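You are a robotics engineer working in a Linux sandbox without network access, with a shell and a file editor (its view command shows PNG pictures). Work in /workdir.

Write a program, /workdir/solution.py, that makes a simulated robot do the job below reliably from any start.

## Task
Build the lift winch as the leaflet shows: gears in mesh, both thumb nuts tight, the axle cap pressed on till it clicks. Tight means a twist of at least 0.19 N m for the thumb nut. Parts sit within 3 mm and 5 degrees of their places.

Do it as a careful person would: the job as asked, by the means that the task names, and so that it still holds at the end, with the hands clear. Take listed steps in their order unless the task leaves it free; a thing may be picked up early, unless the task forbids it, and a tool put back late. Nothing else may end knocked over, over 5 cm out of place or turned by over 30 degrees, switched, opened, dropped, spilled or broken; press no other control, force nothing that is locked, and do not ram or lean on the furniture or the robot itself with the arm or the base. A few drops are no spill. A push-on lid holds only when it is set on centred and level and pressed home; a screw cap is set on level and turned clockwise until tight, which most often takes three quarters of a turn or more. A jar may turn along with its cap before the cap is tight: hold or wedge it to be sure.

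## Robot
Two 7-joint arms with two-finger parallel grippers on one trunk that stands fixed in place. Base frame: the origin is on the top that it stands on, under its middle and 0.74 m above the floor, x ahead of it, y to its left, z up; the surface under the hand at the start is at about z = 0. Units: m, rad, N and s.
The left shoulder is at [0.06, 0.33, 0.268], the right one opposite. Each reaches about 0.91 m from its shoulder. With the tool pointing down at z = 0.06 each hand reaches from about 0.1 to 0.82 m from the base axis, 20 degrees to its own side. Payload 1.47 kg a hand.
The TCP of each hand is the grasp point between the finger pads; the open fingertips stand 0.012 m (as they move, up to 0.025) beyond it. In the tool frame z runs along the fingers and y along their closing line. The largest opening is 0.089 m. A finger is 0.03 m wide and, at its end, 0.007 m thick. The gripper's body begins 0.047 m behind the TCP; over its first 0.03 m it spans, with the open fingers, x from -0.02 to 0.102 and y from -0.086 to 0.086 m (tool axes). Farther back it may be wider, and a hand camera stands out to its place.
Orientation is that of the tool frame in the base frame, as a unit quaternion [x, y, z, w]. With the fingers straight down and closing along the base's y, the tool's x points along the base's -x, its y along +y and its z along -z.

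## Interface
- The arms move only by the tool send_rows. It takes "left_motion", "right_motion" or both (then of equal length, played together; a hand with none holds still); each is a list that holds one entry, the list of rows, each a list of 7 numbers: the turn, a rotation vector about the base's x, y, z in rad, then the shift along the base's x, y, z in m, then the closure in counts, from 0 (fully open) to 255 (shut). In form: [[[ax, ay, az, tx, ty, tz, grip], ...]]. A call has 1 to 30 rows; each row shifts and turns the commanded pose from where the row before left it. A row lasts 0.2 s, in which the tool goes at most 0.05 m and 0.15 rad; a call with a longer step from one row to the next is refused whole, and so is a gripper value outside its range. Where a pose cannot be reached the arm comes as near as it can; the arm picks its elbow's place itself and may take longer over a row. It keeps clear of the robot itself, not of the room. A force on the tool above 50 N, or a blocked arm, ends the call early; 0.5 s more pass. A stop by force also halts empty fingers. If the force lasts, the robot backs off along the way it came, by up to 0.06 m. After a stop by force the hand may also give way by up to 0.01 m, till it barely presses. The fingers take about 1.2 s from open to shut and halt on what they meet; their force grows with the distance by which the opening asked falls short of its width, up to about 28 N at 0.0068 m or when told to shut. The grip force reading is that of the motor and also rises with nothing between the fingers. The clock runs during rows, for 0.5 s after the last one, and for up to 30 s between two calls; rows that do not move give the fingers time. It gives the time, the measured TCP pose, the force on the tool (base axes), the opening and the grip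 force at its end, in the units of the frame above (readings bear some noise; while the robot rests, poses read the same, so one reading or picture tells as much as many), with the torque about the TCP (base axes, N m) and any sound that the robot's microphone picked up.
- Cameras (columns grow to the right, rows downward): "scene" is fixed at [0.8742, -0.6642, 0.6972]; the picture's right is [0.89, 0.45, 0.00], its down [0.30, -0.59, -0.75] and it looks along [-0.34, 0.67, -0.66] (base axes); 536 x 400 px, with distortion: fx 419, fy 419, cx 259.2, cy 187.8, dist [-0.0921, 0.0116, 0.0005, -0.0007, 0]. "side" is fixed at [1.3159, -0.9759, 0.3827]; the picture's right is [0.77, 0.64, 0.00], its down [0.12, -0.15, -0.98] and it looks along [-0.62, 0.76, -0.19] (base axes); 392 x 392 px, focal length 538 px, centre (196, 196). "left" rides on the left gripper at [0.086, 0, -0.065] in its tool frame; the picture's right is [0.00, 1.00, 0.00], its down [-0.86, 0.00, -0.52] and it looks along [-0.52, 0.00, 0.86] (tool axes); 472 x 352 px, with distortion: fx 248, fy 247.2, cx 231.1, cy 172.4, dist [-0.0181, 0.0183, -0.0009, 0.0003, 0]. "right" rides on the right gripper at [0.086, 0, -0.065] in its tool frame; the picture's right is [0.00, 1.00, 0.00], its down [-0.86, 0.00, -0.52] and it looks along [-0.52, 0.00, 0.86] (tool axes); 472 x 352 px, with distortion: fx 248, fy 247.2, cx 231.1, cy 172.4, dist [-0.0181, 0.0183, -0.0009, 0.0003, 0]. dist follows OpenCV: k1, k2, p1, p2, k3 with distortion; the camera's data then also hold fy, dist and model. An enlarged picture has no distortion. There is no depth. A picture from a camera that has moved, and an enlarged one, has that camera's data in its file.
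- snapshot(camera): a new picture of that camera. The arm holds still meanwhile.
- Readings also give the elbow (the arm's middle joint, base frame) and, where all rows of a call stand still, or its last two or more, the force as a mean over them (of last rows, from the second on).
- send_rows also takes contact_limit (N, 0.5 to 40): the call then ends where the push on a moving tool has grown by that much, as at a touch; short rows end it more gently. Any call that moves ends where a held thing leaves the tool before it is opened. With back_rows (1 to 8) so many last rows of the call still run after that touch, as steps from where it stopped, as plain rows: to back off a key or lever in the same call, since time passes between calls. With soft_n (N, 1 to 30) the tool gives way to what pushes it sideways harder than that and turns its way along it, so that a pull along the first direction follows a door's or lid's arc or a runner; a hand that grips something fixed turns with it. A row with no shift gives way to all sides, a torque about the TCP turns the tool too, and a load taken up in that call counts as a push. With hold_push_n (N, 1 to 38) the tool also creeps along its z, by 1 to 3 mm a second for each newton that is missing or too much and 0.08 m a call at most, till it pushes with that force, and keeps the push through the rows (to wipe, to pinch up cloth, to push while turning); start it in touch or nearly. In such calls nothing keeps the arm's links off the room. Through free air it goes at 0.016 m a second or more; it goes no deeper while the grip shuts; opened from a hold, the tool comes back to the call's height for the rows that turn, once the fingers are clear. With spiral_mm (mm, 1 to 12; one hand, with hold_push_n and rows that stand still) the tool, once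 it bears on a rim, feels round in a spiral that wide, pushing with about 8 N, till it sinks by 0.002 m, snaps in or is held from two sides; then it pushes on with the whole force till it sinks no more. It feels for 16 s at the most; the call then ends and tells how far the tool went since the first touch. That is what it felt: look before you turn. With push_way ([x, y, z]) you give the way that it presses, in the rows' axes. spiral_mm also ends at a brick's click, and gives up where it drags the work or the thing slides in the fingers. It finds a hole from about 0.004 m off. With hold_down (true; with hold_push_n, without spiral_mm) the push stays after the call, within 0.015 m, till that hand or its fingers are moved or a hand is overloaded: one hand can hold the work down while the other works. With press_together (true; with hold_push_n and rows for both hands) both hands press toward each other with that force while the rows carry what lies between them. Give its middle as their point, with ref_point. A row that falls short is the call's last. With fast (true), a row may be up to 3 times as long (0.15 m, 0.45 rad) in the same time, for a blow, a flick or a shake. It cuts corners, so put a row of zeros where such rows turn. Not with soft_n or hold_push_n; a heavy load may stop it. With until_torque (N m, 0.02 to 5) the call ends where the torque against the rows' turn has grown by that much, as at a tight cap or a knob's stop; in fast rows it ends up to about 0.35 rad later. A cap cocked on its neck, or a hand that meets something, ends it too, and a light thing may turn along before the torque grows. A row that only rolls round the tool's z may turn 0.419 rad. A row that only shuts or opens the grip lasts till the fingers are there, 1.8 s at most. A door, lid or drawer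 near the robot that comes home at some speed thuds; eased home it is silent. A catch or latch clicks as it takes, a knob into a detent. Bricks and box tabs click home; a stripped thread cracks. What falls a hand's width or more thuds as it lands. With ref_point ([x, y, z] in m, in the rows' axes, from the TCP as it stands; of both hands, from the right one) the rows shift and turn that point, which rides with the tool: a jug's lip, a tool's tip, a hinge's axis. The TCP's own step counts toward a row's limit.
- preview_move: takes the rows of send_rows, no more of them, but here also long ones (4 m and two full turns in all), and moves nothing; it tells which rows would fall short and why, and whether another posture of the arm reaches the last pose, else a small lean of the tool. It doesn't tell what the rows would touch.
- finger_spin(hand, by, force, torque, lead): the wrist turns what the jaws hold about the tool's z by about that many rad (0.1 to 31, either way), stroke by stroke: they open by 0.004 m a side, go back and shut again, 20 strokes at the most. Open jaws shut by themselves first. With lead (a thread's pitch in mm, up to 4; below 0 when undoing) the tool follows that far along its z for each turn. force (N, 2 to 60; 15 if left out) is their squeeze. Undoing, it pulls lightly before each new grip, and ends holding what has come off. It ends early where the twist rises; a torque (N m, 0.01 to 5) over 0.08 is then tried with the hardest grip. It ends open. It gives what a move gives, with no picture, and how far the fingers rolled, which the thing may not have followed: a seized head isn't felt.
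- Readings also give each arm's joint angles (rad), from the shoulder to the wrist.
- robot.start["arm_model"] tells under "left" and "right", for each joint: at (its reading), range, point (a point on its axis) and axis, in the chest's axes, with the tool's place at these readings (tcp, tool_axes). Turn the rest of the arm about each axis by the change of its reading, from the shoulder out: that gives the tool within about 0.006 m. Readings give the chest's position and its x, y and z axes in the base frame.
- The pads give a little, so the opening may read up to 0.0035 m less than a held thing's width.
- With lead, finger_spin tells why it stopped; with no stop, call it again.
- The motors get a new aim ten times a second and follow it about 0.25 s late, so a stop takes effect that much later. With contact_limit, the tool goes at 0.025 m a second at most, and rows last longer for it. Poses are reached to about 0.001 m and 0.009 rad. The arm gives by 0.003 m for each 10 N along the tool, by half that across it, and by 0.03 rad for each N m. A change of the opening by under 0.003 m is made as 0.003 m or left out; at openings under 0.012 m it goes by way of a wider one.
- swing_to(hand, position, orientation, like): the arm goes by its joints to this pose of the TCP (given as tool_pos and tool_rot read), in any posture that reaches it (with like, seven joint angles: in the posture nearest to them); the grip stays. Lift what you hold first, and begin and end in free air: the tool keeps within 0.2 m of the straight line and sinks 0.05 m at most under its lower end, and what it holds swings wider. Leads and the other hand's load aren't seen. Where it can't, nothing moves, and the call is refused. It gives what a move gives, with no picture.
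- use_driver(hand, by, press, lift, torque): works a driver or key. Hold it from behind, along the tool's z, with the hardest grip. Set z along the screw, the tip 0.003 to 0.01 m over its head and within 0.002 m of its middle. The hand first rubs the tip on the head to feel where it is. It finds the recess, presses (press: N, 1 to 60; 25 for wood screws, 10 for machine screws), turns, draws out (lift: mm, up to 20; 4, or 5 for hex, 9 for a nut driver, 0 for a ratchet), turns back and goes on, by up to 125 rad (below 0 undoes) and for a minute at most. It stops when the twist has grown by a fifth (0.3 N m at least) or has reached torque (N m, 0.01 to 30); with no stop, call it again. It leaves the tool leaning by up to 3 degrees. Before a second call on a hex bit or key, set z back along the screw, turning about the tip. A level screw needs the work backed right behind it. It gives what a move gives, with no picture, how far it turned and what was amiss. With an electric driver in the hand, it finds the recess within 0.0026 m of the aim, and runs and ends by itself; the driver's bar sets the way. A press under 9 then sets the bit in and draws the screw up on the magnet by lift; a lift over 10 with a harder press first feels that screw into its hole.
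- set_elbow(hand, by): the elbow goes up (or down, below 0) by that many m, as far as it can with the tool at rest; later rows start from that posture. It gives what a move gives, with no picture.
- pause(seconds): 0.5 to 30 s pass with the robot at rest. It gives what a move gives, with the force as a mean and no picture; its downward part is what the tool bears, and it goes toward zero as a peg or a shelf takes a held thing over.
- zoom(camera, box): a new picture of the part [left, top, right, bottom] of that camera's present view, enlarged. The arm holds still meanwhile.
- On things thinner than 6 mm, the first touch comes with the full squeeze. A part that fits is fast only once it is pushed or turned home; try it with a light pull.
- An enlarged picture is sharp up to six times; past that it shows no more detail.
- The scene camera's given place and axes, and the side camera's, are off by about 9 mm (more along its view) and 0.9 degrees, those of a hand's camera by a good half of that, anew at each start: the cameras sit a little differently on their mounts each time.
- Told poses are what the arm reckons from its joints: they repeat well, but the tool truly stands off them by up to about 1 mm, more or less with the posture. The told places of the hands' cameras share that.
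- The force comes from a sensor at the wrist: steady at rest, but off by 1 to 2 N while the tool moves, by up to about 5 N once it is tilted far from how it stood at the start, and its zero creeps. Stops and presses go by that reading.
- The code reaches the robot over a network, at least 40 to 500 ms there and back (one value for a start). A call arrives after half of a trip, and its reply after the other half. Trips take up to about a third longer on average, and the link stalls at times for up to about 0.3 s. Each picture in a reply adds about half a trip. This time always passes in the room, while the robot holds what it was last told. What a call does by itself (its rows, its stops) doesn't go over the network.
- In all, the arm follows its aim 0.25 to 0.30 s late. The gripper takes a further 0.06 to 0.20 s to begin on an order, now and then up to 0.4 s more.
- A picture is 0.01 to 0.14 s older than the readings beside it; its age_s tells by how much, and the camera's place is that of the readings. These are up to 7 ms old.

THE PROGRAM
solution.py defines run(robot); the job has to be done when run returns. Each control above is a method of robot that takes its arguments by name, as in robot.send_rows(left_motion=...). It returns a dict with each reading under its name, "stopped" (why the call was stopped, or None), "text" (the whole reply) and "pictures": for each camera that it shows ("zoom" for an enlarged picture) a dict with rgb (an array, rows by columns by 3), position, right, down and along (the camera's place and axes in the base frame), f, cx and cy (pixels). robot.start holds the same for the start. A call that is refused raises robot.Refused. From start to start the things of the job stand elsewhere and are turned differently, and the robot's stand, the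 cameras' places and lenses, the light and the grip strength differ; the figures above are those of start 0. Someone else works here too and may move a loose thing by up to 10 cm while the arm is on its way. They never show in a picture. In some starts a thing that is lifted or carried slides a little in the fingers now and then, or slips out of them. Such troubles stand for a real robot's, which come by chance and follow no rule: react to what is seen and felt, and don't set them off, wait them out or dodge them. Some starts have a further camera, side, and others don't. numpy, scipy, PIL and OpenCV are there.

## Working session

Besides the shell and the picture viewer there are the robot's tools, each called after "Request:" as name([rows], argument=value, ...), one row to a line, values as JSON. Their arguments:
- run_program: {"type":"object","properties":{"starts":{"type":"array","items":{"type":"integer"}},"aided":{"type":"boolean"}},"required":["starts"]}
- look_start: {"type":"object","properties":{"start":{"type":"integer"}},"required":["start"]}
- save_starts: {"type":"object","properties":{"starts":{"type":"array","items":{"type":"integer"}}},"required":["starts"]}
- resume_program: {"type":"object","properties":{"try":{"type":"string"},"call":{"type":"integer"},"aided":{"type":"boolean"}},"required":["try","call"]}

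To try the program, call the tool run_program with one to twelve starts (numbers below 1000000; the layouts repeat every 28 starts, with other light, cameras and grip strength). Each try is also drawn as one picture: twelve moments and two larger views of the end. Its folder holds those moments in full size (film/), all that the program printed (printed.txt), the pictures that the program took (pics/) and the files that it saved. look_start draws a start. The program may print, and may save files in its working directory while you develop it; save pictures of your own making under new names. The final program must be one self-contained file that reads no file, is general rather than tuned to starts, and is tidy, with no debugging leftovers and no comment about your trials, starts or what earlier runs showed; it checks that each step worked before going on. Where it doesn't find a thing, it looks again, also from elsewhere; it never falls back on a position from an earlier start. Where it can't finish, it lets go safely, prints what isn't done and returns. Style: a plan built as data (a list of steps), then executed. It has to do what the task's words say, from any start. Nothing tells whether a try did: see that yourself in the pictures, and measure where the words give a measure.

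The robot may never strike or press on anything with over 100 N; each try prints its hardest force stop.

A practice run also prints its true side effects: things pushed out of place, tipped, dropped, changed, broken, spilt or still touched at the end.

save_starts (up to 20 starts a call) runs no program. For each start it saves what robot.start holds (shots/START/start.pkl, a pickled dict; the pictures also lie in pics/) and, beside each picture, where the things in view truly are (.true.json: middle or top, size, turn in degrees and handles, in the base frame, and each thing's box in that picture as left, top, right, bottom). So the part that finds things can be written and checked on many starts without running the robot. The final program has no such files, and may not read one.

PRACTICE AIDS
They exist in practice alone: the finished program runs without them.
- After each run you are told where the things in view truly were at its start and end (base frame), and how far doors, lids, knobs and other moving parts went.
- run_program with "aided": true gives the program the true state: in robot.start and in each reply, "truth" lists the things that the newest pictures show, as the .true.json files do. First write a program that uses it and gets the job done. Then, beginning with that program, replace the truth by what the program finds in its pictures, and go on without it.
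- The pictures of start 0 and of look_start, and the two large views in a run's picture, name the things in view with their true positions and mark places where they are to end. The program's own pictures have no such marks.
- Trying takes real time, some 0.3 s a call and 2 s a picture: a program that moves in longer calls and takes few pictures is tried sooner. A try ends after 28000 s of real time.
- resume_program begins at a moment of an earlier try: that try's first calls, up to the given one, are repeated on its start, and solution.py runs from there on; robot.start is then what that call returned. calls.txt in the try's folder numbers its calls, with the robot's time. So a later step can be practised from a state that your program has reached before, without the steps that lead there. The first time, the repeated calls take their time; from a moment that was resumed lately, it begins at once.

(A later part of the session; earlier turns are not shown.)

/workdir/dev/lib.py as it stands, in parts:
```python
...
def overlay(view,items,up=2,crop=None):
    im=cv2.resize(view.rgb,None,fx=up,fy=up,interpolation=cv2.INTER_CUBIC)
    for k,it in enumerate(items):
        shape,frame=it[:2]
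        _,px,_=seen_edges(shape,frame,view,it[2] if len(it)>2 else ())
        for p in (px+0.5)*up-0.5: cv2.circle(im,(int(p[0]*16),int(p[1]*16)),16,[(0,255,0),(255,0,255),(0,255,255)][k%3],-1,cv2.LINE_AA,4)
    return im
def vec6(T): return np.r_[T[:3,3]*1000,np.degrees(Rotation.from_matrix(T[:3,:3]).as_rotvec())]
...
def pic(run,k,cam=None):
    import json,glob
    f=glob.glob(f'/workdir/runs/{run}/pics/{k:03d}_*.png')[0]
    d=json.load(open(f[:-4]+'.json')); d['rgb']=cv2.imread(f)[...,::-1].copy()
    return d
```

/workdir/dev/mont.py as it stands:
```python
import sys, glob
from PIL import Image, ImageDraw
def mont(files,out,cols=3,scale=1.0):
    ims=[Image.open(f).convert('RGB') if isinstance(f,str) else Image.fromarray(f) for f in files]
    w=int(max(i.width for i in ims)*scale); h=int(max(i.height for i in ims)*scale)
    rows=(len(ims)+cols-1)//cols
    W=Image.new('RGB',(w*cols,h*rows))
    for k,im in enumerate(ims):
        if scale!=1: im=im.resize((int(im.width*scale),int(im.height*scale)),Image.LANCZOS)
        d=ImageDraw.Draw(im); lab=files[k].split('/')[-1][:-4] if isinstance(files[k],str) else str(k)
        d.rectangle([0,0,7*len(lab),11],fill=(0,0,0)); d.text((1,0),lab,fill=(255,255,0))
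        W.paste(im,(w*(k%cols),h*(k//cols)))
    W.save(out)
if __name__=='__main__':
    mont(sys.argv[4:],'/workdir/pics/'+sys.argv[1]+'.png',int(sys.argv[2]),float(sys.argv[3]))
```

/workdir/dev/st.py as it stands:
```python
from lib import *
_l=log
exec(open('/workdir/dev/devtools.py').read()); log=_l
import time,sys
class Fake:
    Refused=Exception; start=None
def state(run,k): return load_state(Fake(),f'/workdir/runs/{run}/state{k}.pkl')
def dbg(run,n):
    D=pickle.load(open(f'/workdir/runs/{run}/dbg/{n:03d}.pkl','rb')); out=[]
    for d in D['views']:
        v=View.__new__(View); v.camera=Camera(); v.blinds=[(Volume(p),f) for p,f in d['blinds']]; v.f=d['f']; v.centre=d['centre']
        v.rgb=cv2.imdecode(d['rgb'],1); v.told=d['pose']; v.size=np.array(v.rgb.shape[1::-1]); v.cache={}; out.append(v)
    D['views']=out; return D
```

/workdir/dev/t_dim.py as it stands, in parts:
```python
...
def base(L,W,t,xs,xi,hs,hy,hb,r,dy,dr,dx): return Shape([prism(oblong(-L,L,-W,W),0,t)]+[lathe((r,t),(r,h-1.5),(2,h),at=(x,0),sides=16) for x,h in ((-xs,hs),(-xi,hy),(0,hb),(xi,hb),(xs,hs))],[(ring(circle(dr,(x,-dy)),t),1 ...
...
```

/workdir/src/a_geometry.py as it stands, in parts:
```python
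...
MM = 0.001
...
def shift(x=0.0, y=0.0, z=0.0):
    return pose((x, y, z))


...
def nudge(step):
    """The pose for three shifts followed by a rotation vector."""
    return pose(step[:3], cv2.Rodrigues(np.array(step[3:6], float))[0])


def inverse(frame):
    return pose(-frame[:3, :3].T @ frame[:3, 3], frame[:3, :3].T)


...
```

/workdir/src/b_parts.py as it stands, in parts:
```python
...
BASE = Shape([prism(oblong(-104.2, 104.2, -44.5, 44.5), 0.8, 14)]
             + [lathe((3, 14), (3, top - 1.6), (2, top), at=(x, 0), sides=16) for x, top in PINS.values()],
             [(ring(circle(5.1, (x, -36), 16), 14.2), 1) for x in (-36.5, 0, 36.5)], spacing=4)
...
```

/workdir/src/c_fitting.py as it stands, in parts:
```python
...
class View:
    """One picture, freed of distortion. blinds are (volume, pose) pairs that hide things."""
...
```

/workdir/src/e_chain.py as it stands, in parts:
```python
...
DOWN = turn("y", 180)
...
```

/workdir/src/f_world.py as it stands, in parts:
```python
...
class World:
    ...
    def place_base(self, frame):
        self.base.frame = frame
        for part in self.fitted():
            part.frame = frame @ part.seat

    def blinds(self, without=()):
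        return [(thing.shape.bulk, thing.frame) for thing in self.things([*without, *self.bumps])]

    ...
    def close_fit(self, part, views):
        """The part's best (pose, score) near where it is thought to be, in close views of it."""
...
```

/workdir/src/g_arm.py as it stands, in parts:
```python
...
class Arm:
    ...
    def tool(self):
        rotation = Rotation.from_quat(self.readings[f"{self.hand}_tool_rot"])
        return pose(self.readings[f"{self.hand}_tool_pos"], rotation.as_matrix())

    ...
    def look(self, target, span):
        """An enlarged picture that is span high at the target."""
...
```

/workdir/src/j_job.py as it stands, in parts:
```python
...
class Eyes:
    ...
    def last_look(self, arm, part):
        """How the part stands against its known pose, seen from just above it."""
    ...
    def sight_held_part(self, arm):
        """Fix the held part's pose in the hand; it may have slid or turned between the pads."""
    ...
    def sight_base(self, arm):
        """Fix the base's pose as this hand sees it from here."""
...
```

```bash
cd /workdir && cat dev/pc.py dev/lib.py | head -80; cat runs/040_start24/pics/431_zoom.json; echo; cat src/g_arm.py
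```

```text
import glob,sys
from mont import mont
def pics(run):
    P=sorted((int(f.split('/')[-1].split('_')[0]),f) for f in glob.glob(f'/workdir/runs/{run}/pics/*.png'))
    P=[f for n,f in P if n>0]
    C=[int(l.split()[0]) for l in open(f'/workdir/runs/{run}/calls.txt') if l.split()[3] in('zoom','snapshot')]
    return dict(zip(C,P)) if len(C)==len(P) else print('mismatch',len(C),len(P)) or dict(zip(C[::-1],P[::-1]))
if __name__=='__main__':
    D=pics(sys.argv[1]); a,b=int(sys.argv[2]),int(sys.argv[3]); cs=[c for c in sorted(D) if a<=c<=b]
    print([(c,D[c].split('/')[-1][:-9]) for c in cs])
    mont([D[c] for c in cs],'/workdir/pics/pc.png',int(sys.argv[4]),float(sys.argv[5]))
import glob as _g
for _f in sorted(_g.glob('/workdir/src/*.py')):
    exec(compile(open(_f).read(),_f,'exec'))
import pickle
def log(*a,**k): pass
np.set_printoptions(precision=4,suppress=True,linewidth=160)
from mont import mont
def overlay(view,items,up=2,crop=None):
    im=cv2.resize(view.rgb,None,fx=up,fy=up,interpolation=cv2.INTER_CUBIC)
    for k,it in enumerate(items):
        shape,frame=it[:2]
        _,px,_=seen_edges(shape,frame,view,it[2] if len(it)>2 else ())
        for p in (px+0.5)*up-0.5: cv2.circle(im,(int(p[0]*16),int(p[1]*16)),16,[(0,255,0),(255,0,255),(0,255,255)][k%3],-1,cv2.LINE_AA,4)
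    return im
def vec6(T): return np.r_[T[:3,3]*1000,np.degrees(Rotation.from_matrix(T[:3,:3]).as_rotvec())]
def tune(build,params,groups,names=None,rounds=3,span=(2.0,0.8,0.3),reach=(1.5,.7,.5),camera=None,leeway=(20,30)):
    """groups: list of [frame, views]; scans each parameter for the best edge support"""
    def score(sh,tol):
        t=[]
        for g in groups:
            for v in g[1]:
                m=Matches(sh,g[0],v,tol*2.5*MM,())
                if len(m.points): t.append(m.errors(g[0],max(tol*MM*m.scale,.8))[1])
        return np.concatenate(t).mean()
    for r in range(rounds):
        for g in groups: g[0],s=fit(build(**params),g[0],g[1],reach,camera=camera,leeway=leeway)
        for k in names or params:
            xs=params[k]+np.linspace(-1,1,9)*span[r]
            ss=np.array([score(build(**{**params,k:x}),max(span[r]/3,.2)) for x in xs])
            i=ss.argmax(); w=np.maximum(ss-(ss.max()-0.3*(ss.max()-ss.min())),0)+1e-12*(np.arange(9)==4)
            params[k]=float((xs*w).sum()/w.sum())
        print({k:round(v,2) for k,v in params.items()},round(s,3),flush=True)
    return params
TT=pickle.load(open('/workdir/truth.pkl','rb'))
def truth(n,name): return [t for t in TT[n] if t['name']==name]
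def logdir(n): return f'/workdir/runs/{"008" if n==6 else "009"}_start{n}'
SETS=[0,2,3,4,5,6,8,9,10,11,12,13]
def load(n,calibrated=True):
    import os
    L=pickle.load(open(logdir(n)+'/log.pkl','rb'))
    cams={h:Camera() for h in('left','right')}
    P=[l for l in L if l['tag']=='pano']
    pan=[View(stitch([l['pic'] for l in P[i:i+6]]),cams[P[i]['cam']]) for i in range(0,len(P),6)]
    cal={h:[View(l['pic'],cams[h]) for l in L if l['tag']=='cal' and l['cam']==h] for h in cams}
    f=f'/workdir/dev/cal{n}.pkl'
    if calibrated:
        c=pickle.load(open(f,'rb'))
        for h in cams: cams[h].correction=c[h]
    return cams,pan,cal
def pic(run,k,cam=None):
    import json,glob
    f=glob.glob(f'/workdir/runs/{run}/pics/{k:03d}_*.png')[0]
    d=json.load(open(f[:-4]+'.json')); d['rgb']=cv2.imread(f)[...,::-1].copy()
    return d
{"position": [0.4694, -0.1519, 0.218], "right": [-1.0, 0.0042, -0.0012], "down": [0.0031, 0.8585, 0.5126], "along": [0.0031, 0.5126, -0.8585], "f": 245.2, "cx": 231.4, "cy": 171.4, "age_s": 0.036}


# --------------------------------------------------------------------------------------
# Moving an arm
# --------------------------------------------------------------------------------------

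TRAVEL_HEIGHT = 0.13  # over the tallest pin
HAND_BALLS = np.array([(0, 0, -0.01), (0, 0, -0.09), (0.08, 0, -0.07)]), np.array([0.055, 0.085, 0.04])


def slant(tool):
    return angle_between(tool[:3, 2], -UP)


def way_out(tool):
    """The steepest direction in which the hand can leave without moving along its closing line."""
    return -tool[:3, 2] if slant(tool) < 6 else unit(UP - tool[:3, 1] * tool[2, 1])


class Arm:
    def __init__(self, robot, readings, world, hand):
        self.robot, self.readings, self.world, self.hand = robot, readings, world, hand
        self.side = 1 if hand == "left" else -1
        chest = pose(readings["chest position"], np.array(readings["chest axes"]).T)
        self.chain = Chain(readings["arm_model"][hand], chest, self.side)
        self.camera = Camera()
        self.lens = readings["pictures"][hand]
        self.mount = inverse(self.tool) @ View(self.lens, self.camera).told
        self.aim = self.tool  # the pose last commanded
        self.counts = 0
        self.idle_force = self.force  # as it last read in free air
        self.part, self.hold = None, None  # what it holds, and that part's pose in the tool frame
        self.width = 0  # of the part that it last closed on
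        self.other = None
        self.parking = self.level_pose((0.42, self.side * 0.47, 0.3), 120)
        self.parked_balls = self.balls(next(self.chain.postures(self.parking)))

    @property
    def tool(self):
        rotation = Rotation.from_quat(self.readings[f"{self.hand}_tool_rot"])
        return pose(self.readings[f"{self.hand}_tool_pos"], rotation.as_matrix())

    @property
    def joints(self):
        return np.array(self.readings[f"{self.hand}_joint angles"])

    @property
    def opening(self):
        return self.readings[f"{self.hand}_gripper_width"]

    @property
    def force(self):
        return np.array(self.readings[f"{self.hand}_ft_force"])

    def call(self, control, **arguments):
        try:
            reply = getattr(self.robot, control)(**arguments)
        except self.robot.Refused as refusal:
            log("REFUSED", control, refusal, self.joints, arguments.get("like"))
            raise NoWay(f"{control} was refused: {refusal}")
        self.readings.update(reply)
        if reply.get("heard"): log("HEARD", reply["heard"], control)
        if "lean" in reply.get("text", "") or "hit" in reply.get("text", "").replace("white", ""): log("LEANT", control, self.joints, [x for x in reply["text"].split(chr(10)) if "lean" in x or "hit" in x])
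        for sound in re.findall("snap|click|pop", str(reply.get("heard"))):
            self.world.cap_clicked = sound != "pop"
        if self.part and ("left the tool" in (reply["stopped"] or "") or self.opening < 7 * MM):
            name, self.part, self.aim, self.world.stale = self.part.name, None, self.tool, True
            raise Trouble(f"the {name} slipped out of the fingers")
        return reply

    def balls(self, joints):
        centres = np.vstack([self.chain.balls(joints), apply(self.chain.tool_at(joints), HAND_BALLS[0])])
        return centres, np.r_[self.chain.radii, HAND_BALLS[1]]

    def link_room(self, joints, other_balls):
        """The room between the links and the things, and between the two arms."""
        (centres, radii), (others, other_radii) = self.balls(joints), other_balls
        between = np.linalg.norm(centres[:, None] - others, axis=2) - radii[:, None] - other_radii
        links = slice(len(self.chain.radii))
        return min(between.min() - 20 * MM, self.world.room_for_balls(centres[links], radii[links]))

    def lowest(self, tool):
        """The height of the lowest point of the hand, or of the part in it."""
        heights = [apply(tool, gripper(0).corners)[:, 2].min()]
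        if self.part:
            heights.append(apply(tool @ self.hold, self.part.shape.corners)[:, 2].min())
        return min(heights)

    def hand_room(self, tool):
        """The room round the hand, also over any part that stands where it is not expected."""
        room = self.world.room(gripper(self.opening), tool, enough=min(25 * MM, self.lowest(tool) - 0.09))
        return self.world.room(self.part.shape, tool @ self.hold, enough=room) if self.part else room

    def postures(self, goal, then=None):
        """(cost, joints) for the goal, best first; then is a pose to go on to in a line."""
        found = []
        for joints in self.chain.postures(goal):
            path = [joints] if then is None else [joints, self.chain.solve(then, joints)]
            if path[-1] is None or self.chain.spare(path[-1]) < 0.08:
                continue
            room = min(self.link_room(each, self.other.parked_balls) for each in path)
            spare = min(self.chain.spare(each) for each in path)
            stretch = min(each[3] for each in path)
            if room > 0:
                cost = 2 * max(0, 1 - room / 0.04) + 3 * max(0, 0.5 - spare) + 2 * max(0, 1 - stretch)
                found.append((cost + 0.2 * abs(joints[2]), joints))
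        return sorted(found, key=lambda entry: entry[0])

    def swing_is_clear(self, start, end, slack):
        """Whether the hand and the links stay clear; near the ends as clear as they are there."""
        ends = [self.hand_room(self.chain.tool_at(joints)) for joints in (start, end)]
        count = int(np.abs(end - start)[:6].max() / 0.04 + abs(end - start)[6] / 0.2) + 2
        other_balls = self.other.balls(self.other.joints)
        needed = min(-slack, self.link_room(start, other_balls) - 2 * MM)
        return all(self.link_room(joints, other_balls) > needed
                   and self.hand_room(self.chain.tool_at(joints)) > min(*ends, 15 * MM) - 2 * MM
                   for joints in np.linspace(start, end, count + 1)[1:-1])

    def routes(self, end):
        yield [end]
        for height in (0.06, 0.15):
            first, last = (self.chain.solve(shift(z=height) @ self.chain.tool_at(joints), joints)
                           for joints in (self.joints, end))
            for route in ([last, end], [first, end], [first, last, end]):
                if all(joints is not None and self.chain.spare(joints) > 0.05 for joints in route):
                    yield route
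        for _, middle in self.postures(self.level_pose((0.45, self.side * 0.25, 0.35), 160)):
            yield [middle, end]

    def level_pose(self, position, yaw):
        """The tool pointing down, turned by yaw the way that this arm's wrist can turn."""
        return pose(position) @ turn("z", self.side * yaw) @ DOWN

    def travel(self, goal, then=None):
        """Swing through free air to the goal, with the other arm out of the way."""
        if self.world.room(gripper(self.opening), goal) < 0:
            raise NoWay(f"there is no room for the {self.hand} hand")
        if goal is not self.parking:
            self.other.park()
        for slack, (_, end) in itertools.product((0, 8 * MM), self.postures(goal, then)):
            for route in self.routes(end):
                legs = list(zip([self.joints] + route, route))
                if all(self.swing_is_clear(*leg, slack) for leg in legs):
                    with contextlib.suppress(NoWay):
                        return self.swing_along(legs, goal)
                    break
        raise NoWay(f"the {self.hand} arm finds no clear way")

    def swing_along(self, legs, goal):
        """Swing in stretches so short that the robot takes the very way that was checked."""
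        stops = [joints for start, end in legs
                 for joints in np.linspace(start, end, int(np.abs(end - start).max() / 2.4) + 2)[1:]]
        for joints in stops[:-1]:
            self.swing(self.chain.tool_at(joints), joints)
        self.swing(goal, stops[-1])

    def swing(self, goal, joints):
        stopped = self.call("swing_to", hand=self.hand, position=goal[:3, 3].tolist(), like=joints.tolist(),
                            orientation=Rotation.from_matrix(goal[:3, :3]).as_quat().tolist())["stopped"]
        self.aim, self.idle_force = self.tool if stopped else goal, self.force
        self.check(stopped)

    def check(self, stopped):
        if stopped:
            self.world.stale = True
            raise Trouble(f"the {self.hand} arm was stopped: {stopped}")

    def follow(self, poses, **options):
        """Pass through the poses, one a row. Returns why the arm was stopped, if it was."""
        rows = [[*rotation_between(start, end).tolist(), *(end - start)[:3, 3].tolist(), self.counts]
                for start, end in zip([self.aim] + poses, poses)]
        for first in range(0, len(rows), 30):
            motion = {f"{self.hand}_motion": [rows[first:first + 30]]}
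            stopped = self.call("send_rows", **motion, **options)["stopped"]
            if stopped:
                self.aim = self.tool
                return stopped
        self.aim = self.tool if "hold_push_n" in options or "soft_n" in options else poses[-1]
        return None

    def glide(self, goal, step=25 * MM, **options):
        """Go to the goal in a straight line."""
        way, spin = (goal - self.aim)[:3, 3], rotation_between(self.aim, goal)
        count = int(max(np.linalg.norm(way) / step, np.linalg.norm(spin) / 0.12)) + 1
        poses = [pose(self.aim[:3, 3] + way * share, cv2.Rodrigues(spin * share)[0] @ self.aim[:3, :3])
                 for share in np.arange(1, count + 1) / count]
        return self.follow(poses, **options)

    def glide_true(self, goal, **options):
        """Glide so that the measured pose, not the commanded one, ends at the goal."""
        lag = pose((self.aim - self.tool)[:3, 3])
        return self.glide(lag @ pose(goal[:3, 3], self.aim[:3, :3] @ self.tool[:3, :3].T @ goal[:3, :3]), **options)

    def twist(self, axis, degrees, step=5, **options):
        """Turn the tool about the z of the frame axis."""
        count = int(abs(degrees) / step) + 1
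        return self.follow([axis @ turn("z", degrees * share) @ inverse(axis) @ self.aim
                            for share in np.arange(1, count + 1) / count], **options)

    def roll_wrist(self, angle):
        """Roll the hand till the last joint stands at that angle."""
        way = np.sign(self.chain.axes[6] @ self.chain.tool[:3, 2])
        self.check(self.twist(self.aim, way * np.degrees(angle - self.joints[6]), step=15))

    def set_fingers(self, opening):
        self.counts = round(float(np.interp(opening / MM, OPENINGS, COUNTS)))
        self.follow([self.aim])

    def correct_depth(self, error):
        """The held part is lower by error than it looked, so farther along the line of sight."""
        sight = self.hold[:3, 3] - (self.mount @ self.camera.correction)[:3, 3]
        self.hold = pose(sight * error / -(self.tool[:3, :3] @ sight)[2]) @ self.hold

    def raised(self, tool, way=UP):
        """The pose from which the hand, and a part in it, can travel."""
        return pose(way * max(0, TRAVEL_HEIGHT - self.lowest(tool)) / way[2]) @ tool

    def rise(self, **options):
        """Go up till the hand really is clear; the first part of the way may only undo a push."""
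        for _ in range(3):
            way = (self.raised(self.tool, way_out(self.aim)) - self.tool)[:3, 3]
            if np.linalg.norm(way) > 3 * MM:
                self.check(self.glide(pose(way) @ self.aim, **options))

    def is_parked(self):
        return np.linalg.norm((self.parking - self.tool)[:3, 3]) < 0.02

    def park(self):
        if not self.is_parked():
            self.travel(self.parking)

    def with_eye_at(self, eye, yaw):
        """The tool pointing down and turned by yaw, with its camera at the eye."""
        return self.level_pose(eye, yaw) @ pose(-self.mount[:3, 3])

    def facing(self, target, yaw, lean, distance):
        """The tool pose whose camera looks at the target, lean degrees from straight down."""
        camera = pose(target) @ turn("z", yaw) @ DOWN @ turn("y", -lean) @ turn("z", 90) @ shift(z=-distance)
        return camera @ inverse(self.mount @ self.camera.correction)

    def blinds(self):
        return [(Volume(fingers(self.opening / MM)), self.tool)]

    def snapshot(self, camera):
        return self.call("snapshot", camera=camera)["pictures"][camera]

    def whole_view(self):
        return View(self.snapshot(self.hand), self.camera, self.blinds())

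    def zoom(self, box):
        return self.call("zoom", camera=self.hand, box=[int(edge) for edge in box])["pictures"]["zoom"]

    def look(self, target, span):
        """An enlarged picture that is span high at the target."""
        local = apply(inverse(self.tool @ self.mount @ self.camera.correction), target)
        size = np.array(self.lens["rgb"].shape[1::-1])
        scale = self.lens["f"] / max(local[2], 0.03)
        half = size / 2 * np.clip(span * scale / size[1], 1 / 6, 1)
        centre = np.clip(local[:2] * scale + (self.lens["cx"], self.lens["cy"]), half, size - half)
        return View(self.zoom([*(centre - half), *(centre + half)]), self.camera, self.blinds())

    def panorama(self):
        """The view above the fingers, enlarged three times."""
        width, height = np.array(self.lens["rgb"].shape[1::-1]) // 3
        tiles = [self.zoom([column * width, row * height, (column + 1) * width + 1, (row + 1) * height + 1])
                 for row in range(2) for column in range(3)]
        return View(stitch(tiles), self.camera, self.blinds())
```

```bash
cd /workdir && cat src/c_fitting.py src/d_search.py
```

```text
# --------------------------------------------------------------------------------------
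# Pictures, and fitting shapes to them
# --------------------------------------------------------------------------------------

class Camera:
    """How a camera truly sits, as a correction to its told pose."""

    def __init__(self, leeway=(20, 3)):
        self.correction = np.eye(4)
        self.leeway = leeway  # how large the correction may be, in mm and degrees


class View:
    """One picture, freed of distortion. blinds are (volume, pose) pairs that hide things."""

    def __init__(self, picture, camera, blinds=()):
        self.camera, self.blinds = camera, list(blinds)
        self.f = float(picture["f"])
        self.centre = np.array([picture["cx"], picture["cy"]], float) - 0.5
        self.rgb = np.ascontiguousarray(picture["rgb"])
        if picture.get("dist") is not None:
            lens = np.array([[self.f, 0, self.centre[0]], [0, self.f, self.centre[1]], [0, 0, 1]])
            true_lens = lens.copy()
            true_lens[1, 1] = picture.get("fy", self.f)
            self.rgb = cv2.undistort(self.rgb, true_lens, np.array(picture["dist"], float), None, lens)
        axes = np.array([picture["right"], picture["down"], picture["along"]]).T
        self.told = pose(picture["position"], Rotation.from_matrix(axes).as_matrix())
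        self.size = np.array(self.rgb.shape[1::-1])
        self.cache = {}

    @property
    def pose(self):
        return self.told @ self.camera.correction

    @property
    def eye(self):
        return self.pose[:3, 3]

    def project(self, points):
        local = apply(inverse(self.pose), points)
        return local[..., :2] / np.maximum(local[..., 2:], 1e-3) * self.f + self.centre

    def scale(self, point):
        """Pixels per metre at the point."""
        return self.f / max(apply(inverse(self.pose), point)[2], 0.02)

    def rays(self, pixels):
        flat = (np.asarray(pixels, float) - self.centre) / self.f
        return unit(np.concatenate([flat, np.ones_like(flat[..., :1])], -1) @ self.pose[:3, :3].T)

    def on_level(self, pixels, z):
        rays = self.rays(pixels)
        return self.eye + rays * (z - self.eye[2]) / np.minimum(rays[..., 2:], -1e-3)

    def shows(self, points, blinds=(), border=3):
        pixels = self.project(points)
        shown = ((pixels > border) & (pixels < self.size - 1 - border)).all(1)
        for volume, frame in [*self.blinds, *blinds]:
            back = inverse(frame)
            local, eye = apply(back, points), apply(back, self.eye)
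            off_line = np.linalg.norm(np.cross(unit(local - eye), volume.middle - eye), axis=1)
            near = shown & (off_line < volume.radius)
            shown[near] = ~volume.hides(local[near], eye)
        return shown

    def smooth(self, sigma):
        """The picture blurred, on a scale that gives dark and bright edges a like weight."""
        sigma = 0.7 * 2.0 ** max(0, round(np.log2(sigma / 0.7)))
        if sigma not in self.cache:
            blurred = cv2.GaussianBlur(self.rgb.astype(np.float32), (0, 0), sigma)
            self.cache[sigma] = np.log(blurred + 60)
        return self.cache[sigma]


def stitch(tiles):
    """Join enlarged pictures that were taken from one place into a single picture."""
    f = tiles[0]["f"]
    spans = np.array([[-tile["cx"], -tile["cy"], tile["rgb"].shape[1] - tile["cx"],
                       tile["rgb"].shape[0] - tile["cy"]] for tile in tiles])
    spans *= f / np.array([[tile["f"]] for tile in tiles])
    centre = -spans[:, :2].min(0)
    width, height = (spans[:, 2:].max(0) + centre).astype(int)
    rgb = np.zeros((height, width, 3), np.uint8)
    for border in (cv2.BORDER_REPLICATE, cv2.BORDER_TRANSPARENT):
        for tile, span in zip(tiles, spans):
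            scale = f / tile["f"]
            x, y = span[:2] + centre + (scale - 1) / 2
            cv2.warpAffine(tile["rgb"], np.array([[scale, 0, x], [0, scale, y]]), (width, height), rgb,
                           cv2.INTER_LINEAR, border)
    return dict(tiles[0], rgb=rgb, cx=centre[0], cy=centre[1])


def sample(image, pixels):
    grid = pixels.astype(np.float32)
    return cv2.remap(image, grid[..., 0], grid[..., 1], cv2.INTER_LINEAR, None, cv2.BORDER_REPLICATE)


def seen_edges(shape, frame, view, blinds=()):
    """The shape's edge samples in the view: points in its own frame, pixels and edge normals."""
    chosen = shape.edges(apply(inverse(frame), view.eye))
    chosen = chosen[view.shows(apply(frame, shape.points[chosen]), blinds)]
    points = shape.points[chosen]
    pixels = view.project(apply(frame, points))
    along = unit(view.project(apply(frame, points + shape.tangents[chosen] * 0.1 * MM)) - pixels)
    return points, pixels, along[:, ::-1] * (1, -1)


def edges_across(view, pixels, normals, reach):
    """The three best edges within reach of each pixel along its normal: offsets and weights."""
    step = max(0.6, reach / 10)
    count = int(np.ceil(reach / step)) + 2
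    image = view.smooth(step)
    offsets = np.arange(-count, count + 1) * step
    line = pixels[:, None] + offsets[:, None] * normals[:, None]
    aside = normals[:, None, ::-1] * (1, -1) * step
    left, middle, right = (sample(image, line + aside * k) for k in (-1, 0, 1))
    profile = (left + middle + right) / 3
    across = np.linalg.norm(profile[:, 2:] - profile[:, :-2], axis=2)
    along = np.linalg.norm(right - left, axis=2)[:, 1:-1]
    before, here, after = across[:, :-2], across[:, 1:-1], across[:, 2:]
    straight = np.clip(1.25 - 1.6 * along[:, 1:-1] / (here + 1e-6), 0, 1)
    strength = here ** 2 / (here ** 2 + 0.05 ** 2) * straight
    strength *= (here > before) & (here >= after) & (here > 0.25 * across.max(1, keepdims=True))
    places = offsets[2:-2] + step * 0.5 * (before - after) / np.minimum(before - 2 * here + after, -1e-6)
    best = np.argsort(-strength * np.exp(-0.5 * (offsets[2:-2] / reach) ** 2), 1)[:, :3]
    return np.take_along_axis(places, best, 1), np.take_along_axis(strength, best, 1)


class Matches:
    """A shape's edge samples in one view, each with the picture's edges near it."""

    def __init__(self, shape, frame, view, reach, blinds=(), fixed=False):
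        self.view, self.fixed = view, frame if fixed else None
        self.points, self.pixels, self.normals = seen_edges(shape, frame, view, blinds)
        self.scale = view.scale(apply(frame, shape.middle))
        self.reach = max(reach * self.scale, 1.8)
        if len(self.points):
            self.offsets, self.weights = edges_across(view, self.pixels, self.normals, self.reach)

    def errors(self, frame, tolerance):
        """Each sample's distance to its likeliest edge in pixels, and the trust in it."""
        moved = ((self.view.project(apply(frame, self.points)) - self.pixels) * self.normals).sum(1)
        errors = self.offsets - moved[:, None]
        trust = self.weights / (1 + (errors / tolerance) ** 2) ** 2
        best = trust.argmax(1)[:, None]
        return np.take_along_axis(errors, best, 1)[:, 0], np.take_along_axis(trust, best, 1)[:, 0]

    def slopes(self, frame, middle):
        """How the samples move with the shape (about its middle) and with the camera."""
        camera = self.view.pose
        world = apply(frame, self.points)
        local = apply(inverse(camera), world)
        depth = local[:, 2:]
        inward = -(self.normals * local[:, :2]).sum(1, keepdims=True) / depth
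        pull = np.hstack([self.normals, inward]) * self.view.f / depth
        push = pull @ camera[:3, :3].T * (self.fixed is None)
        return np.hstack([push, np.cross(world - middle, push), -pull, -np.cross(local, pull)])


def fit(shape, frame, views, reaches=(3, 1.5, 0.7), blinds=(), leeway=(20, 30), axes=np.eye(3),
        camera=None, anchors=()):
    """Move the shape till its edges lie on the pictures' edges, searched within reaches (mm).

    leeway is how far the first pose may be off, in mm and degrees, as a whole or along and
    about the axes. Given a camera, its correction is fitted too, also to the anchors: known
    (shape, pose, view). Returns the pose and the share of the edges that the pictures bear out.
    """
    first, free, camera = frame, 12 if camera else 6, camera or Camera()
    stiffness = np.diag(np.repeat([1, 1, camera.leeway[0] * MM, np.radians(camera.leeway[1])], 3) ** -2.0)
    for block, spread in ((slice(0, 3), np.multiply(leeway[0], MM)), (slice(3, 6), np.radians(leeway[1]))):
        stiffness[block, block] = axes * spread ** -2.0 @ axes.T
    for reach in reaches:
        matches = [Matches(shape, frame, view, reach * MM, blinds) for view in views]
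        matches += [Matches(*anchor, reach * MM, fixed=True) for anchor in anchors]
        matches = [match for match in matches if len(match.points)]
        for narrowing in (0.8, 0.5, 0.35, 0.35):
            middle = apply(frame, shape.middle)
            drift = np.r_[middle - apply(first, shape.middle), rotation_between(first, frame),
                          camera.correction[:3, 3], rotation_between(np.eye(4), camera.correction)]
            curvature, gradient = stiffness.copy(), -stiffness @ drift
            for match in matches:
                tolerance, place = match.reach * narrowing, frame if match.fixed is None else match.fixed
                errors, trust = match.errors(place, tolerance)
                slopes = match.slopes(place, middle)
                slopes[:, 6:] *= match.view.camera is camera
                weighted = slopes.T * trust / (2 * tolerance) ** 2
                curvature += weighted @ slopes
                gradient += weighted @ errors
            step = np.linalg.solve(curvature[:free, :free], gradient[:free])
            frame = pose(middle) @ nudge(step) @ pose(-middle) @ frame
            if free == 12:
                camera.correction = camera.correction @ nudge(step[6:])
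    trust = [match.errors(frame, max(1.2, 0.6 * MM * match.scale))[1] for match in matches if match.fixed is None]
    return frame, float(sum(map(np.sum, trust)) / (sum(map(len, trust)) + 10))


# --------------------------------------------------------------------------------------
# Searching pictures for shapes
# --------------------------------------------------------------------------------------

DIRECTIONS = 8


def ramp(value, start, end):
    return np.clip((value - start) / (end - start), 0, 1)


def tint(rgb, colour):
    """How well each pixel fits the colour, from 0 to 1."""
    red, green, blue = np.moveaxis(np.log(rgb.astype(np.float32) + 8), -1, 0)
    warmth, yellow, light = red - green, green - blue, np.exp(green) - 8
    ruddy = ramp(warmth - 0.35 * yellow, 0.12, 0.3)
    neutral = ramp(warmth, 0.36, 0.26) * ramp(yellow, -0.2, -0.1)
    black = neutral * ramp(yellow, 0.6, 0.4) * ramp(light, 125, 60)
    grey = neutral * ramp(yellow, 0.36, 0.22) * ramp(warmth, -0.09, -0.01)
    return {
        "red": lambda: ruddy,
        "blue": lambda: ramp(-yellow - warmth, 0.08, 0.25),
        "gold": lambda: np.maximum(ramp(yellow, 0.52, 0.72) * (1 - ruddy), 0.7 * ramp(light, 225, 245)),
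        "wood": lambda: ramp(warmth, 0, 0.07) * ramp(yellow, 0.12, 0.22) * ramp(yellow, 1.0, 0.75) * (1 - ruddy),
        "black": lambda: black,
        "shiny black": lambda: np.maximum(black, grey * ramp(light, 170, 120)),
        "white": lambda: grey * ramp(light, 70, 130),
        "any": lambda: np.ones_like(light),
        "green": lambda: ramp(warmth, 0.12, 0.04) * neutral * ramp(light, 230, 170),
    }[colour]()


class Maps:
    """A picture, shrunk by a power of two, as maps of edges by direction and of colours."""

    def __init__(self, rgb, level):
        self.rgb, self.shrink, self.tints = rgb, 2 ** level, {}
        for _ in range(level):
            self.rgb = cv2.pyrDown(self.rgb)
        image = np.log(cv2.GaussianBlur(self.rgb.astype(np.float32), (0, 0), 0.8) + 60)
        dx, dy = (cv2.Sobel(image, -1, *order, ksize=3) / 4 for order in ((1, 0), (0, 1)))
        energy = (dx * dx + dy * dy).sum(2) + 0.08 ** 2
        self.slant = (dx * dx - dy * dy).sum(2) / energy, (2 * dx * dy).sum(2) / energy
        self.strength = np.hypot(*self.slant)

    def edges(self):
        disc, maps = cv2.getStructuringElement(cv2.MORPH_ELLIPSE, (3, 3)), []
        for angle in np.arange(DIRECTIONS) * 2 * np.pi / DIRECTIONS:
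            along = self.slant[0] * np.float32(np.cos(angle)) + self.slant[1] * np.float32(np.sin(angle))
            along = np.maximum(along, 0) ** 3 / (self.strength ** 2 + 1e-6)
            maps.append(cv2.GaussianBlur(cv2.dilate(along, disc), (0, 0), 1))
        maps = np.array(maps)
        return np.uint8(np.clip(maps - 0.4 * np.roll(maps, DIRECTIONS // 2, 0), 0, 1) * 255)

    def tint(self, colour):
        if colour not in self.tints:
            self.tints[colour] = np.uint8(tint(cv2.GaussianBlur(self.rgb, (3, 3), 0), colour) * 255)
        return self.tints[colour]

    def read(self, view, maps, layers, points, offsets):
        """Per offset, the sum of the maps at the points so shifted, and how many are in view."""
        lens = np.array([[view.f, 0, view.centre[0]], [0, view.f, view.centre[1]], [0, 0, self.shrink]])
        lens = lens @ view.pose[:3, :3].T
        x, y, depth = np.float32(lens @ (points - view.eye).T)[:, None] + np.float32(lens @ offsets.T)[..., None]
        depth = np.maximum(depth, 1e-3)
        x, y = (x / depth + 0.5).astype(np.int32), (y / depth + 0.5).astype(np.int32)
        height, width = self.rgb.shape[:2]
        inside = (x > 0) & (x < width) & (y > 0) & (y < height)
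        values = maps.ravel()[((layers * height + y) * width + x) * inside] * inside
        return values.sum(1) / 255, inside.sum(1)


def maps_of(view, point, grain):
    """The view's maps in which grain (m) at the point takes up two or three pixels."""
    level = max(0, round(np.log2(view.scale(point) * grain / 2.5)))
    if ("maps", level) not in view.cache:
        view.cache["maps", level] = Maps(view.rgb, level)
    return view.cache["maps", level]


def lattice(reach, spacing, third=(0,)):
    """Points in a disc, at each of the heights."""
    line = np.arange(-(reach // spacing), reach // spacing + 1) * spacing
    points = np.array(list(itertools.product(line, line, third)))
    return points[np.hypot(points[:, 0], points[:, 1]) <= reach + spacing / 2]


def colour_factor(share):
    return 0.2 + 0.8 * ramp(share, 0.1, 0.65)


def scan(thing, frame, offsets, views, grain):
    """A rough score for the thing at the frame, for each shift of it."""
    sums = np.zeros((2, 2, len(offsets)))
    for view in views:
        maps, eye = maps_of(view, apply(frame, thing.shape.middle), grain), apply(inverse(frame), view.eye)
        chosen = thing.shape.edges(eye, 70)
        points = apply(frame, thing.shape.points[chosen])
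        along = view.project(points + thing.shape.tangents[chosen] @ frame[:3, :3].T * MM) - view.project(points)
        layers = np.round(np.arctan2(along[:, 0], -along[:, 1]) / np.pi * DIRECTIONS).astype(np.int32) % DIRECTIONS
        core = apply(frame, thing.shape.core)
        for total, images, which, where in ((sums[0], maps.edges, layers, points),
                                            (sums[1], maps.tint(thing.colour), 0, core)):
            found, count = maps.read(view, images, which, where, offsets)
            total += found, count + 0.1 * (len(where) - count)
    edges, colour = sums[:, 0] / (sums[:, 1] + 1)
    return edges * colour_factor(colour)


def colour_share(thing, frame, views, blinds):
    core = apply(frame, thing.shape.core)
    pixels = [(view, view.project(core[view.shows(core, blinds)])) for view in views]
    shares = [tint(sample(view.rgb, found[None])[0], thing.colour) for view, found in pixels if len(found)]
    return np.concatenate(shares).mean() if shares else 0.0


def refine(thing, frame, views, grain, blinds=(), **options):
    """The thing's pose near the frame, and a score from 0 to 1."""
    reaches = [reach for reach in grain / MM * np.array([1.6, 1, 0.5, 0.25, 0.12]) if reach > 0.45]
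    frame, edges = fit(thing.shape, frame, views, reaches, blinds, **options)
    return frame, edges * colour_factor(colour_share(thing, frame, views, blinds))


def best_of(found):
    """The (pose, score) with the highest score."""
    return max(found, key=lambda entry: entry[1], default=(None, 0.0))


def locate(thing, frames, offsets, views, grain, blinds=(), tries=4, allowed=None, **options):
    """The best (pose, score) among the frames, each shifted by each of the offsets."""
    rough = []
    for frame in frames:
        scores = scan(thing, frame, offsets, views, grain)
        for _ in range(1 + tries // len(frames)):
            best = scores.argmax()
            rough.append((scores[best], pose(offsets[best]) @ frame))
            scores[np.linalg.norm(offsets - offsets[best], axis=1) < 3 * grain] = 0
    rough = [frame for _, frame in sorted(rough, key=lambda entry: -entry[0])]
    rough = itertools.islice(filter(allowed, rough) if allowed else rough, tries)
    found = [refine(thing, frame, views, grain, blinds, **options) for frame in rough]
    return best_of(entry for entry in found if not allowed or allowed(entry[0]))


@functools.cache
def resting_poses(kind, upright):
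    """Ways for a part to stand, or else to lean or lie, on z = 0 with its middle over the origin."""
    step = np.clip(np.degrees(6 * MM / kind.shape.radius), 12, 26)
    rolls = np.arange(0, kind.period or 1, 15 if upright else 45)
    tilts = [0] if upright else np.linspace(0, 90, round(90 / step) + 1)[1:]
    if not upright and not kind.reversible:
        tilts = [*tilts, *(180 - tilts[-2::-1]), 180]
    if kind.flats and not upright:
        tilts, rolls = (22, 90, 146, 180), (0, 90, 180, 270)
    frames = []
    for tilt in tilts:
        around = 360 if kind.flats and tilt else 360 * np.sin(np.radians(tilt)) + 1
        for bearing, roll in itertools.product(np.linspace(0, 360, int(around / step) + 1, endpoint=False), rolls):
            frame = turn("z", bearing) @ turn("y", tilt) @ turn("z", roll) @ pose(-kind.shape.middle)
            frames.append(shift(z=-apply(frame, kind.shape.bulk.corners)[:, 2].min()) @ frame)
    return frames


def blurred_at(image, pixels, sigma):
    small = cv2.resize(np.float32(image), None, fx=0.25, fy=0.25, interpolation=cv2.INTER_AREA)
    columns, rows = np.minimum(pixels // 4, np.array(small.shape[::-1]) - 1).astype(int).T
    return cv2.GaussianBlur(small, (0, 0), sigma / 4)[rows, columns]


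def promise(views, area, blinds, colour, size):
    """How much each point of the area looks like something of that colour and size."""
    total, witnesses = np.zeros((2, len(area)))
    for view in views:
        middle = view.on_level(view.centre, 0)
        maps, shown = maps_of(view, middle, 2 * MM), view.shows(area, blinds, 12)
        pixels, spread = view.project(area[shown]) / maps.shrink, size * view.scale(middle) / maps.shrink
        strength, *leanings = (blurred_at(each, pixels, spread / 2) for each in (maps.strength, *maps.slant))
        share = blurred_at(maps.tint(colour), pixels, spread / 5) / 255
        total[shown] += np.sqrt(np.abs(strength - np.hypot(*leanings))) * (np.minimum(share, 0.8) + 0.05)
        witnesses += shown
    return total / (witnesses + 0.5)


def peaks(area, values, apart, count):
    """The points of the area with the highest values, no two of them close together."""
    values, found = values.copy(), []
    for _ in range(count):
        found.append(area[values.argmax()] * (1, 1, 0))
        values[np.hypot(*(area - found[-1])[:, :2].T) < apart] = -np.inf
    return found
```

```bash
cd /workdir/dev && export OMP_NUM_THREADS=1 OPENBLAS_NUM_THREADS=1 && cat > t_24.py <<'EOF'
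from st import *
job=state('041_start24',12); w=job.world
run='040_start24'
for k in (415,417,423,431,432,477):
    d=pic(run,k); print(k,d['position'],d['f'],d['along'])
print('base',vec6(w.base.frame))
plate=[p for p in w.parts if p.name=='top plate'][0]; print('plate',vec6(plate.frame))
for arm in job.arms: print(arm.hand, vec6(arm.camera.correction))
EOF
python t_24.py; ./lg 041_start24 | grep -A16 "===== 12"; grep -n "===== 1[12]" ../runs/041_start24/log.txt; ls ../runs/040_start24/pics | sed -n '/^42/p;/^43/p;/^47/p' | tr '\n' ' '
```

```text
415 [0.6462, 0.0637, 0.2168] 414.9 [-0.1929, -0.5442, -0.8165]
417 [0.4711, -0.0236, 0.2156] 414.9 [0.5498, -0.1958, -0.812]
423 [0.6024, -0.1521, 0.1413] 245.2 [0.0021, 0.5151, -0.8571]
431 [0.4694, -0.1519, 0.218] 245.2 [0.0031, 0.5126, -0.8585]
432 [0.4694, -0.1519, 0.2181] 392.5 [0.0032, 0.5127, -0.8585]
477 [0.4679, -0.1444, 0.2199] 245.2 [-0.0014, 0.5195, -0.8545]
base [468.93 -66.48  12.95  -0.01   0.22  89.61]
plate [603.15 -67.69  19.75   0.1   -0.01  89.51]
right [ 3.57  3.46 -2.08  0.66 -0.18 -0.02]
left [-4.77  3.37  0.02  0.02 -0.   -0.11]
587s c377 ===== 12 fit: top plate (front stud, yellow, blue, red, back stud)
597s c382 candidates [(1, np.float32(0.73)), (1, np.float32(0.73)), (1, np.float32(0.73))]
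597s c382 inspected top plate right 0.7316 [602.8 -66.2 19.4 0 0 90.0] [603.1 -67.7 19.7 0.1 0 89.5] #55
597s c382 plan top plate right 0.465 0.03 [0 0 26.1 0 180.0 0] [602.8 -66.2 45.5 -127.2 127.3 0] [469.1 -66.3 77.9 0 0.2 89.6]
607s c386 last look 0.6864 [0.7 0.1 -0.1 0 0 0] #56
612s c389 gripped top plate 0.0299 0.03 [0.1 -0.1 0.2 -0.1 0.2 0.1] [0.  0.  0.7]
618s c394 in hand 0.7177 [-0.4 0 0 0 0.1 -0.2] 0.7184 [-0.4 0 0 0 0.1 -0.2] #57
618s c395 base 0.5407 [0.4 1.2 -1.7 0 0 0.5] #58
624s c398 touch [0 0 0 0 0 0] [0.1 0.1 11.0 0 -0.2 0] 75.96 [ 0.2  0.2 -0.7]
625s c399 lowered 0 6 [0.3 -0.2 64.7 0 -0.1 0] [0.2 0.  0.3]
625s c399 reached True [0.3 -0.2 64.7 0 -0.1 0]
628s c402 base 0.6564 [-0.2 0.1 -0.6 0 0 0] #59
628s c403 gauged top plate 0.7514 [0.3 -0.2 64.1 0 0 0] #60
628s c403 ===== 13 fit: thumb nut (front stud)
641s c409 candidates [(0, np.float32(0.77)), (180, np.float32(0.4)), (0, np.float32(0.76)), (0, np.float32(0.76))]
641s c409 inspected thumb nut left 0.7672 [674.0 112.0 12.9 0 0 -7.2] [673.9 110.8 11.5 0 1.1 -2.0] #61
641s c409 plan thumb nut left 0.4243 0.0246 [0 0 28.3 0 180.0 0] [674.0 112.0 41.2 -176.6 34.6 0] [468.0 -151.2 90.4 -0.1 0.2 60.1]
152:546s c351 ===== 11 fit: black pillar (back stud)
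166:587s c377 ===== 12 fit: top plate (front stud, yellow, blue, red, back stud)
423_zoom.json 423_zoom.png 431_zoom.json 431_zoom.png 432_zoom.json 432_zoom.png 477_zoom.json 477_zoom.png 479_zoom.json 479_zoom.png 
```

```bash
cd /workdir/dev && export OMP_NUM_THREADS=1 OPENBLAS_NUM_THREADS=1 && cat > t_24.py <<'EOF'
from st import *
job=state('041_start24',12); w=job.world; arm=job.arms[0]
run='040_start24'
def log(*a,**k): print(*[vec6(x).round(1) if isinstance(x,np.ndarray) and x.shape==(4,4) else x for x in a])
plate=[p for p in w.parts if p.name=='top plate'][0]
def at(k,opening):
    d=pic(run,k); v=View(d,arm.camera); tool=v.told@inverse(arm.mount)
    arm.readings['right_tool_pos']=tool[:3,3]; arm.readings['right_tool_rot']=Rotation.from_matrix(tool[:3,:3]).as_quat(); arm.readings['right_gripper_width']=opening
    arm.look=lambda *a: View(d,arm.camera,arm.blinds())
    return arm.look()
views=[at(415,.06),at(417,.06)]
plate.frame,s=w.close_fit(plate,views); log('inspect',s,plate.frame)
at(423,.041); ch=job.eyes.last_look(arm,plate)
arm.part=plate; arm.hold=inverse(shift(z=26.1*MM)@DOWN); plate.frame=None
v1=at(431,.0299); job.eyes.sight_held_part(arm); log('hold',arm.hold)
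f1=arm.tool@arm.hold
v2=at(432,.0299); b0=w.base.frame; job.eyes.sight_base(arm)
bl=w.blinds([w.base])+[(plate.shape.bulk,arm.tool@arm.hold)]
ims=[overlay(v1,[(plate.shape,f1)]),overlay(v2,[(BASE,w.base.frame,bl),(BASE,b0,bl)])]
cv2.imwrite('/workdir/pics/t24.png',np.hstack(ims)[...,::-1])
EOF
python t_24.py
```

```text
inspect 0.7634736 [602.8 -66.4  19.3   0.   -0.   90.1]
hold [   0.2    0.7   26.    -0.1 -179.9    0. ]
```

View /workdir/pics/t24.png

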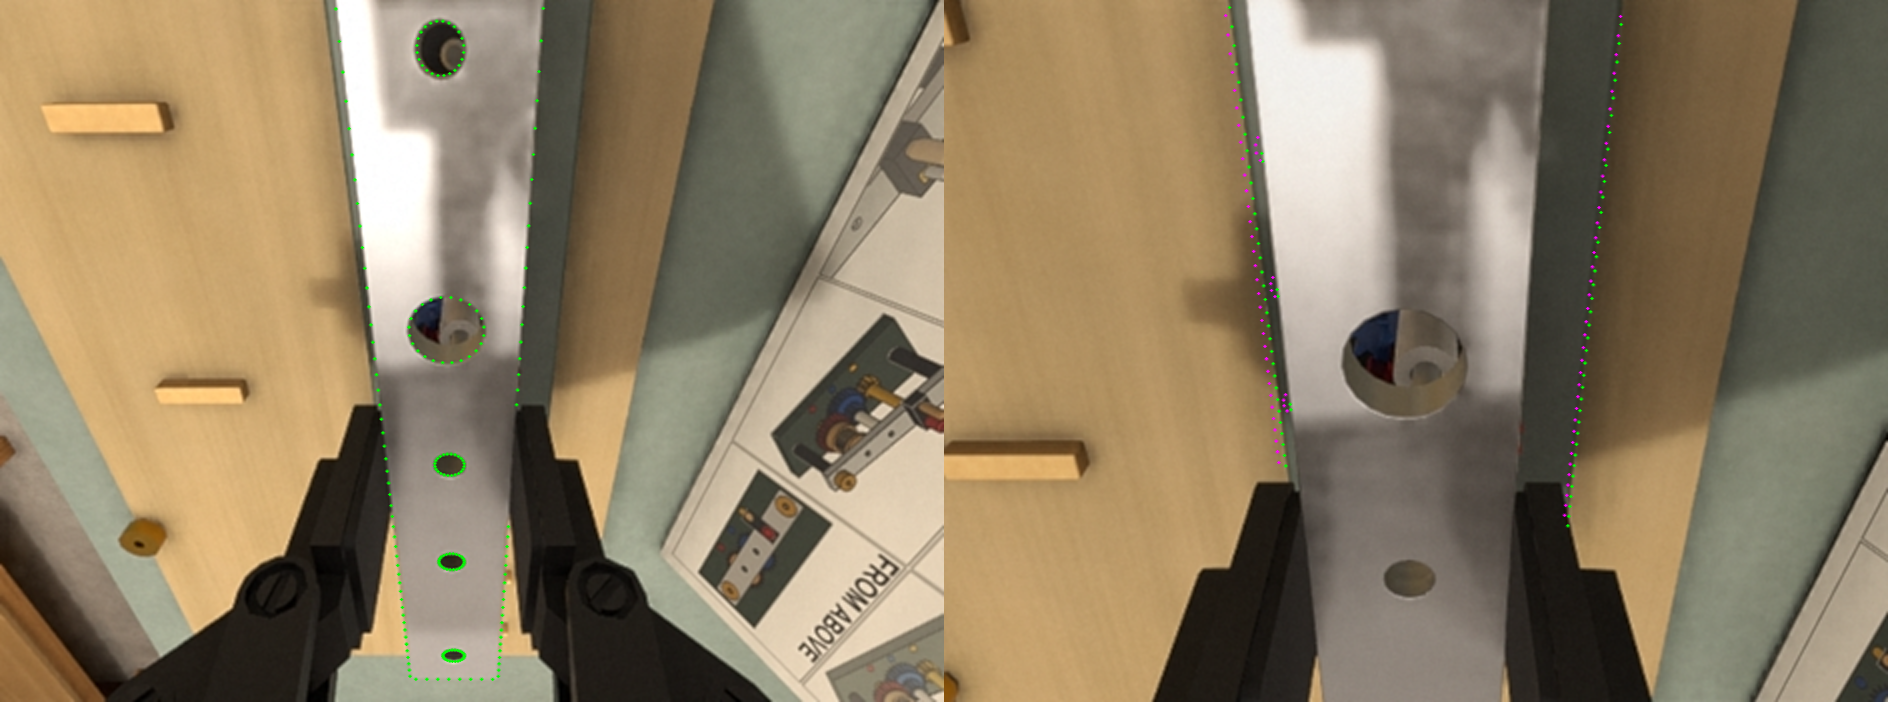

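```bash
cd /workdir/dev && export OMP_NUM_THREADS=1 OPENBLAS_NUM_THREADS=1 && cat >> t_24.py <<'EOF'
log('base shift',inverse(b0)@w.base.frame)
rng=np.random.default_rng(0)
for i in range(8):
    start=b0@nudge(np.r_[rng.normal(0,.7*MM,3),0,0,rng.normal(0,.004)]); w.place_base(start); job.eyes.sight_base(arm); log('  ',inverse(b0)@start,inverse(b0)@w.base.frame)
EOF
python t_24.py; cd ../runs; for r in 03[3-8]_start* 041*; do [ -f $r/log.txt ] && grep -A1 "in hand" $r/log.txt | grep " base " | awk -v r=$r '{gsub(/[\[\]]/,""); if (sqrt($5*$5)>1.6 || sqrt($6*$6)>2) print r,$0}'; done
```

```text
inspect 0.7634736 [602.8 -66.4  19.3   0.   -0.   90.1]
hold [   0.2    0.7   26.    -0.1 -179.9    0. ]
base shift [ 2.1  1.2 -1.7 -0.   0.   0.4]
   [ 0.1 -0.1  0.4 -0.   0.   0. ] [ 0.4  1.1 -0.8 -0.   0.   0.2]
   [-0.4  0.3  0.9 -0.  -0.   0.2] [-0.6  2.   0.9 -0.   0.   0.6]
   [-0.5 -0.9 -0.4  0.  -0.   0. ] [-0.3  1.1 -1.9 -0.   0.   0.5]
   [-1.6 -0.2 -0.9  0.  -0.  -0.2] [-3.5  1.1 -2.  -0.   0.   0.5]
   [-0.4 -0.2  0.3 -0.  -0.   0.2] [-2.6  1.1 -1.1  0.  -0.   0.2]
   [-0.1  1.  -0.5  0.   0.   0.1] [ 0.5  1.1 -1.9 -0.   0.   0.4]
   [ 0.6  0.1 -0.5  0.  -0.  -0.2] [-1.5  1.1 -2.  -0.   0.   0.5]
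   [-0.3  0.2 -0.7  0.  -0.  -0. ] [ 0.   1.1 -2.  -0.   0.   0.5]
033_start12 424s c313 base 0.5248 1.7 1.1 -0.3 -0.0 -0.0 0.4 #55
033_start13 1062s c487 base 0.3842 -1.8 -0.6 -0.3 0.0 -0.0 0.1 #86
035_start3 149s c100 base 0.7067 2.1 0.1 0.3 0.0 0.0 0.2 #7
038_start14 160s c100 base 0.661 0.2 -2.3 0.3 -0.0 -0.0 0.1 #7
041_start24 499s c318 base 0.5992 -1.3 -2.2 1.3 -0.0 -0.0 -0.2 #40
041_start24 663s c422 base 0.6203 -1.5 -2.6 1.3 0.0 -0.0 -0.4 #64
041_start25 586s c376 base 0.7187 -0.7 -2.1 0.1 0.0 0.0 0.7 #62
041_start25 849s c452 base 0.6027 -0.6 3.3 0.3 0.0 -0.0 -0.1 #78
041_start25 1075s c503 base 0.6078 -1.9 -2.0 0.2 0.0 0.0 0.8 #89
```

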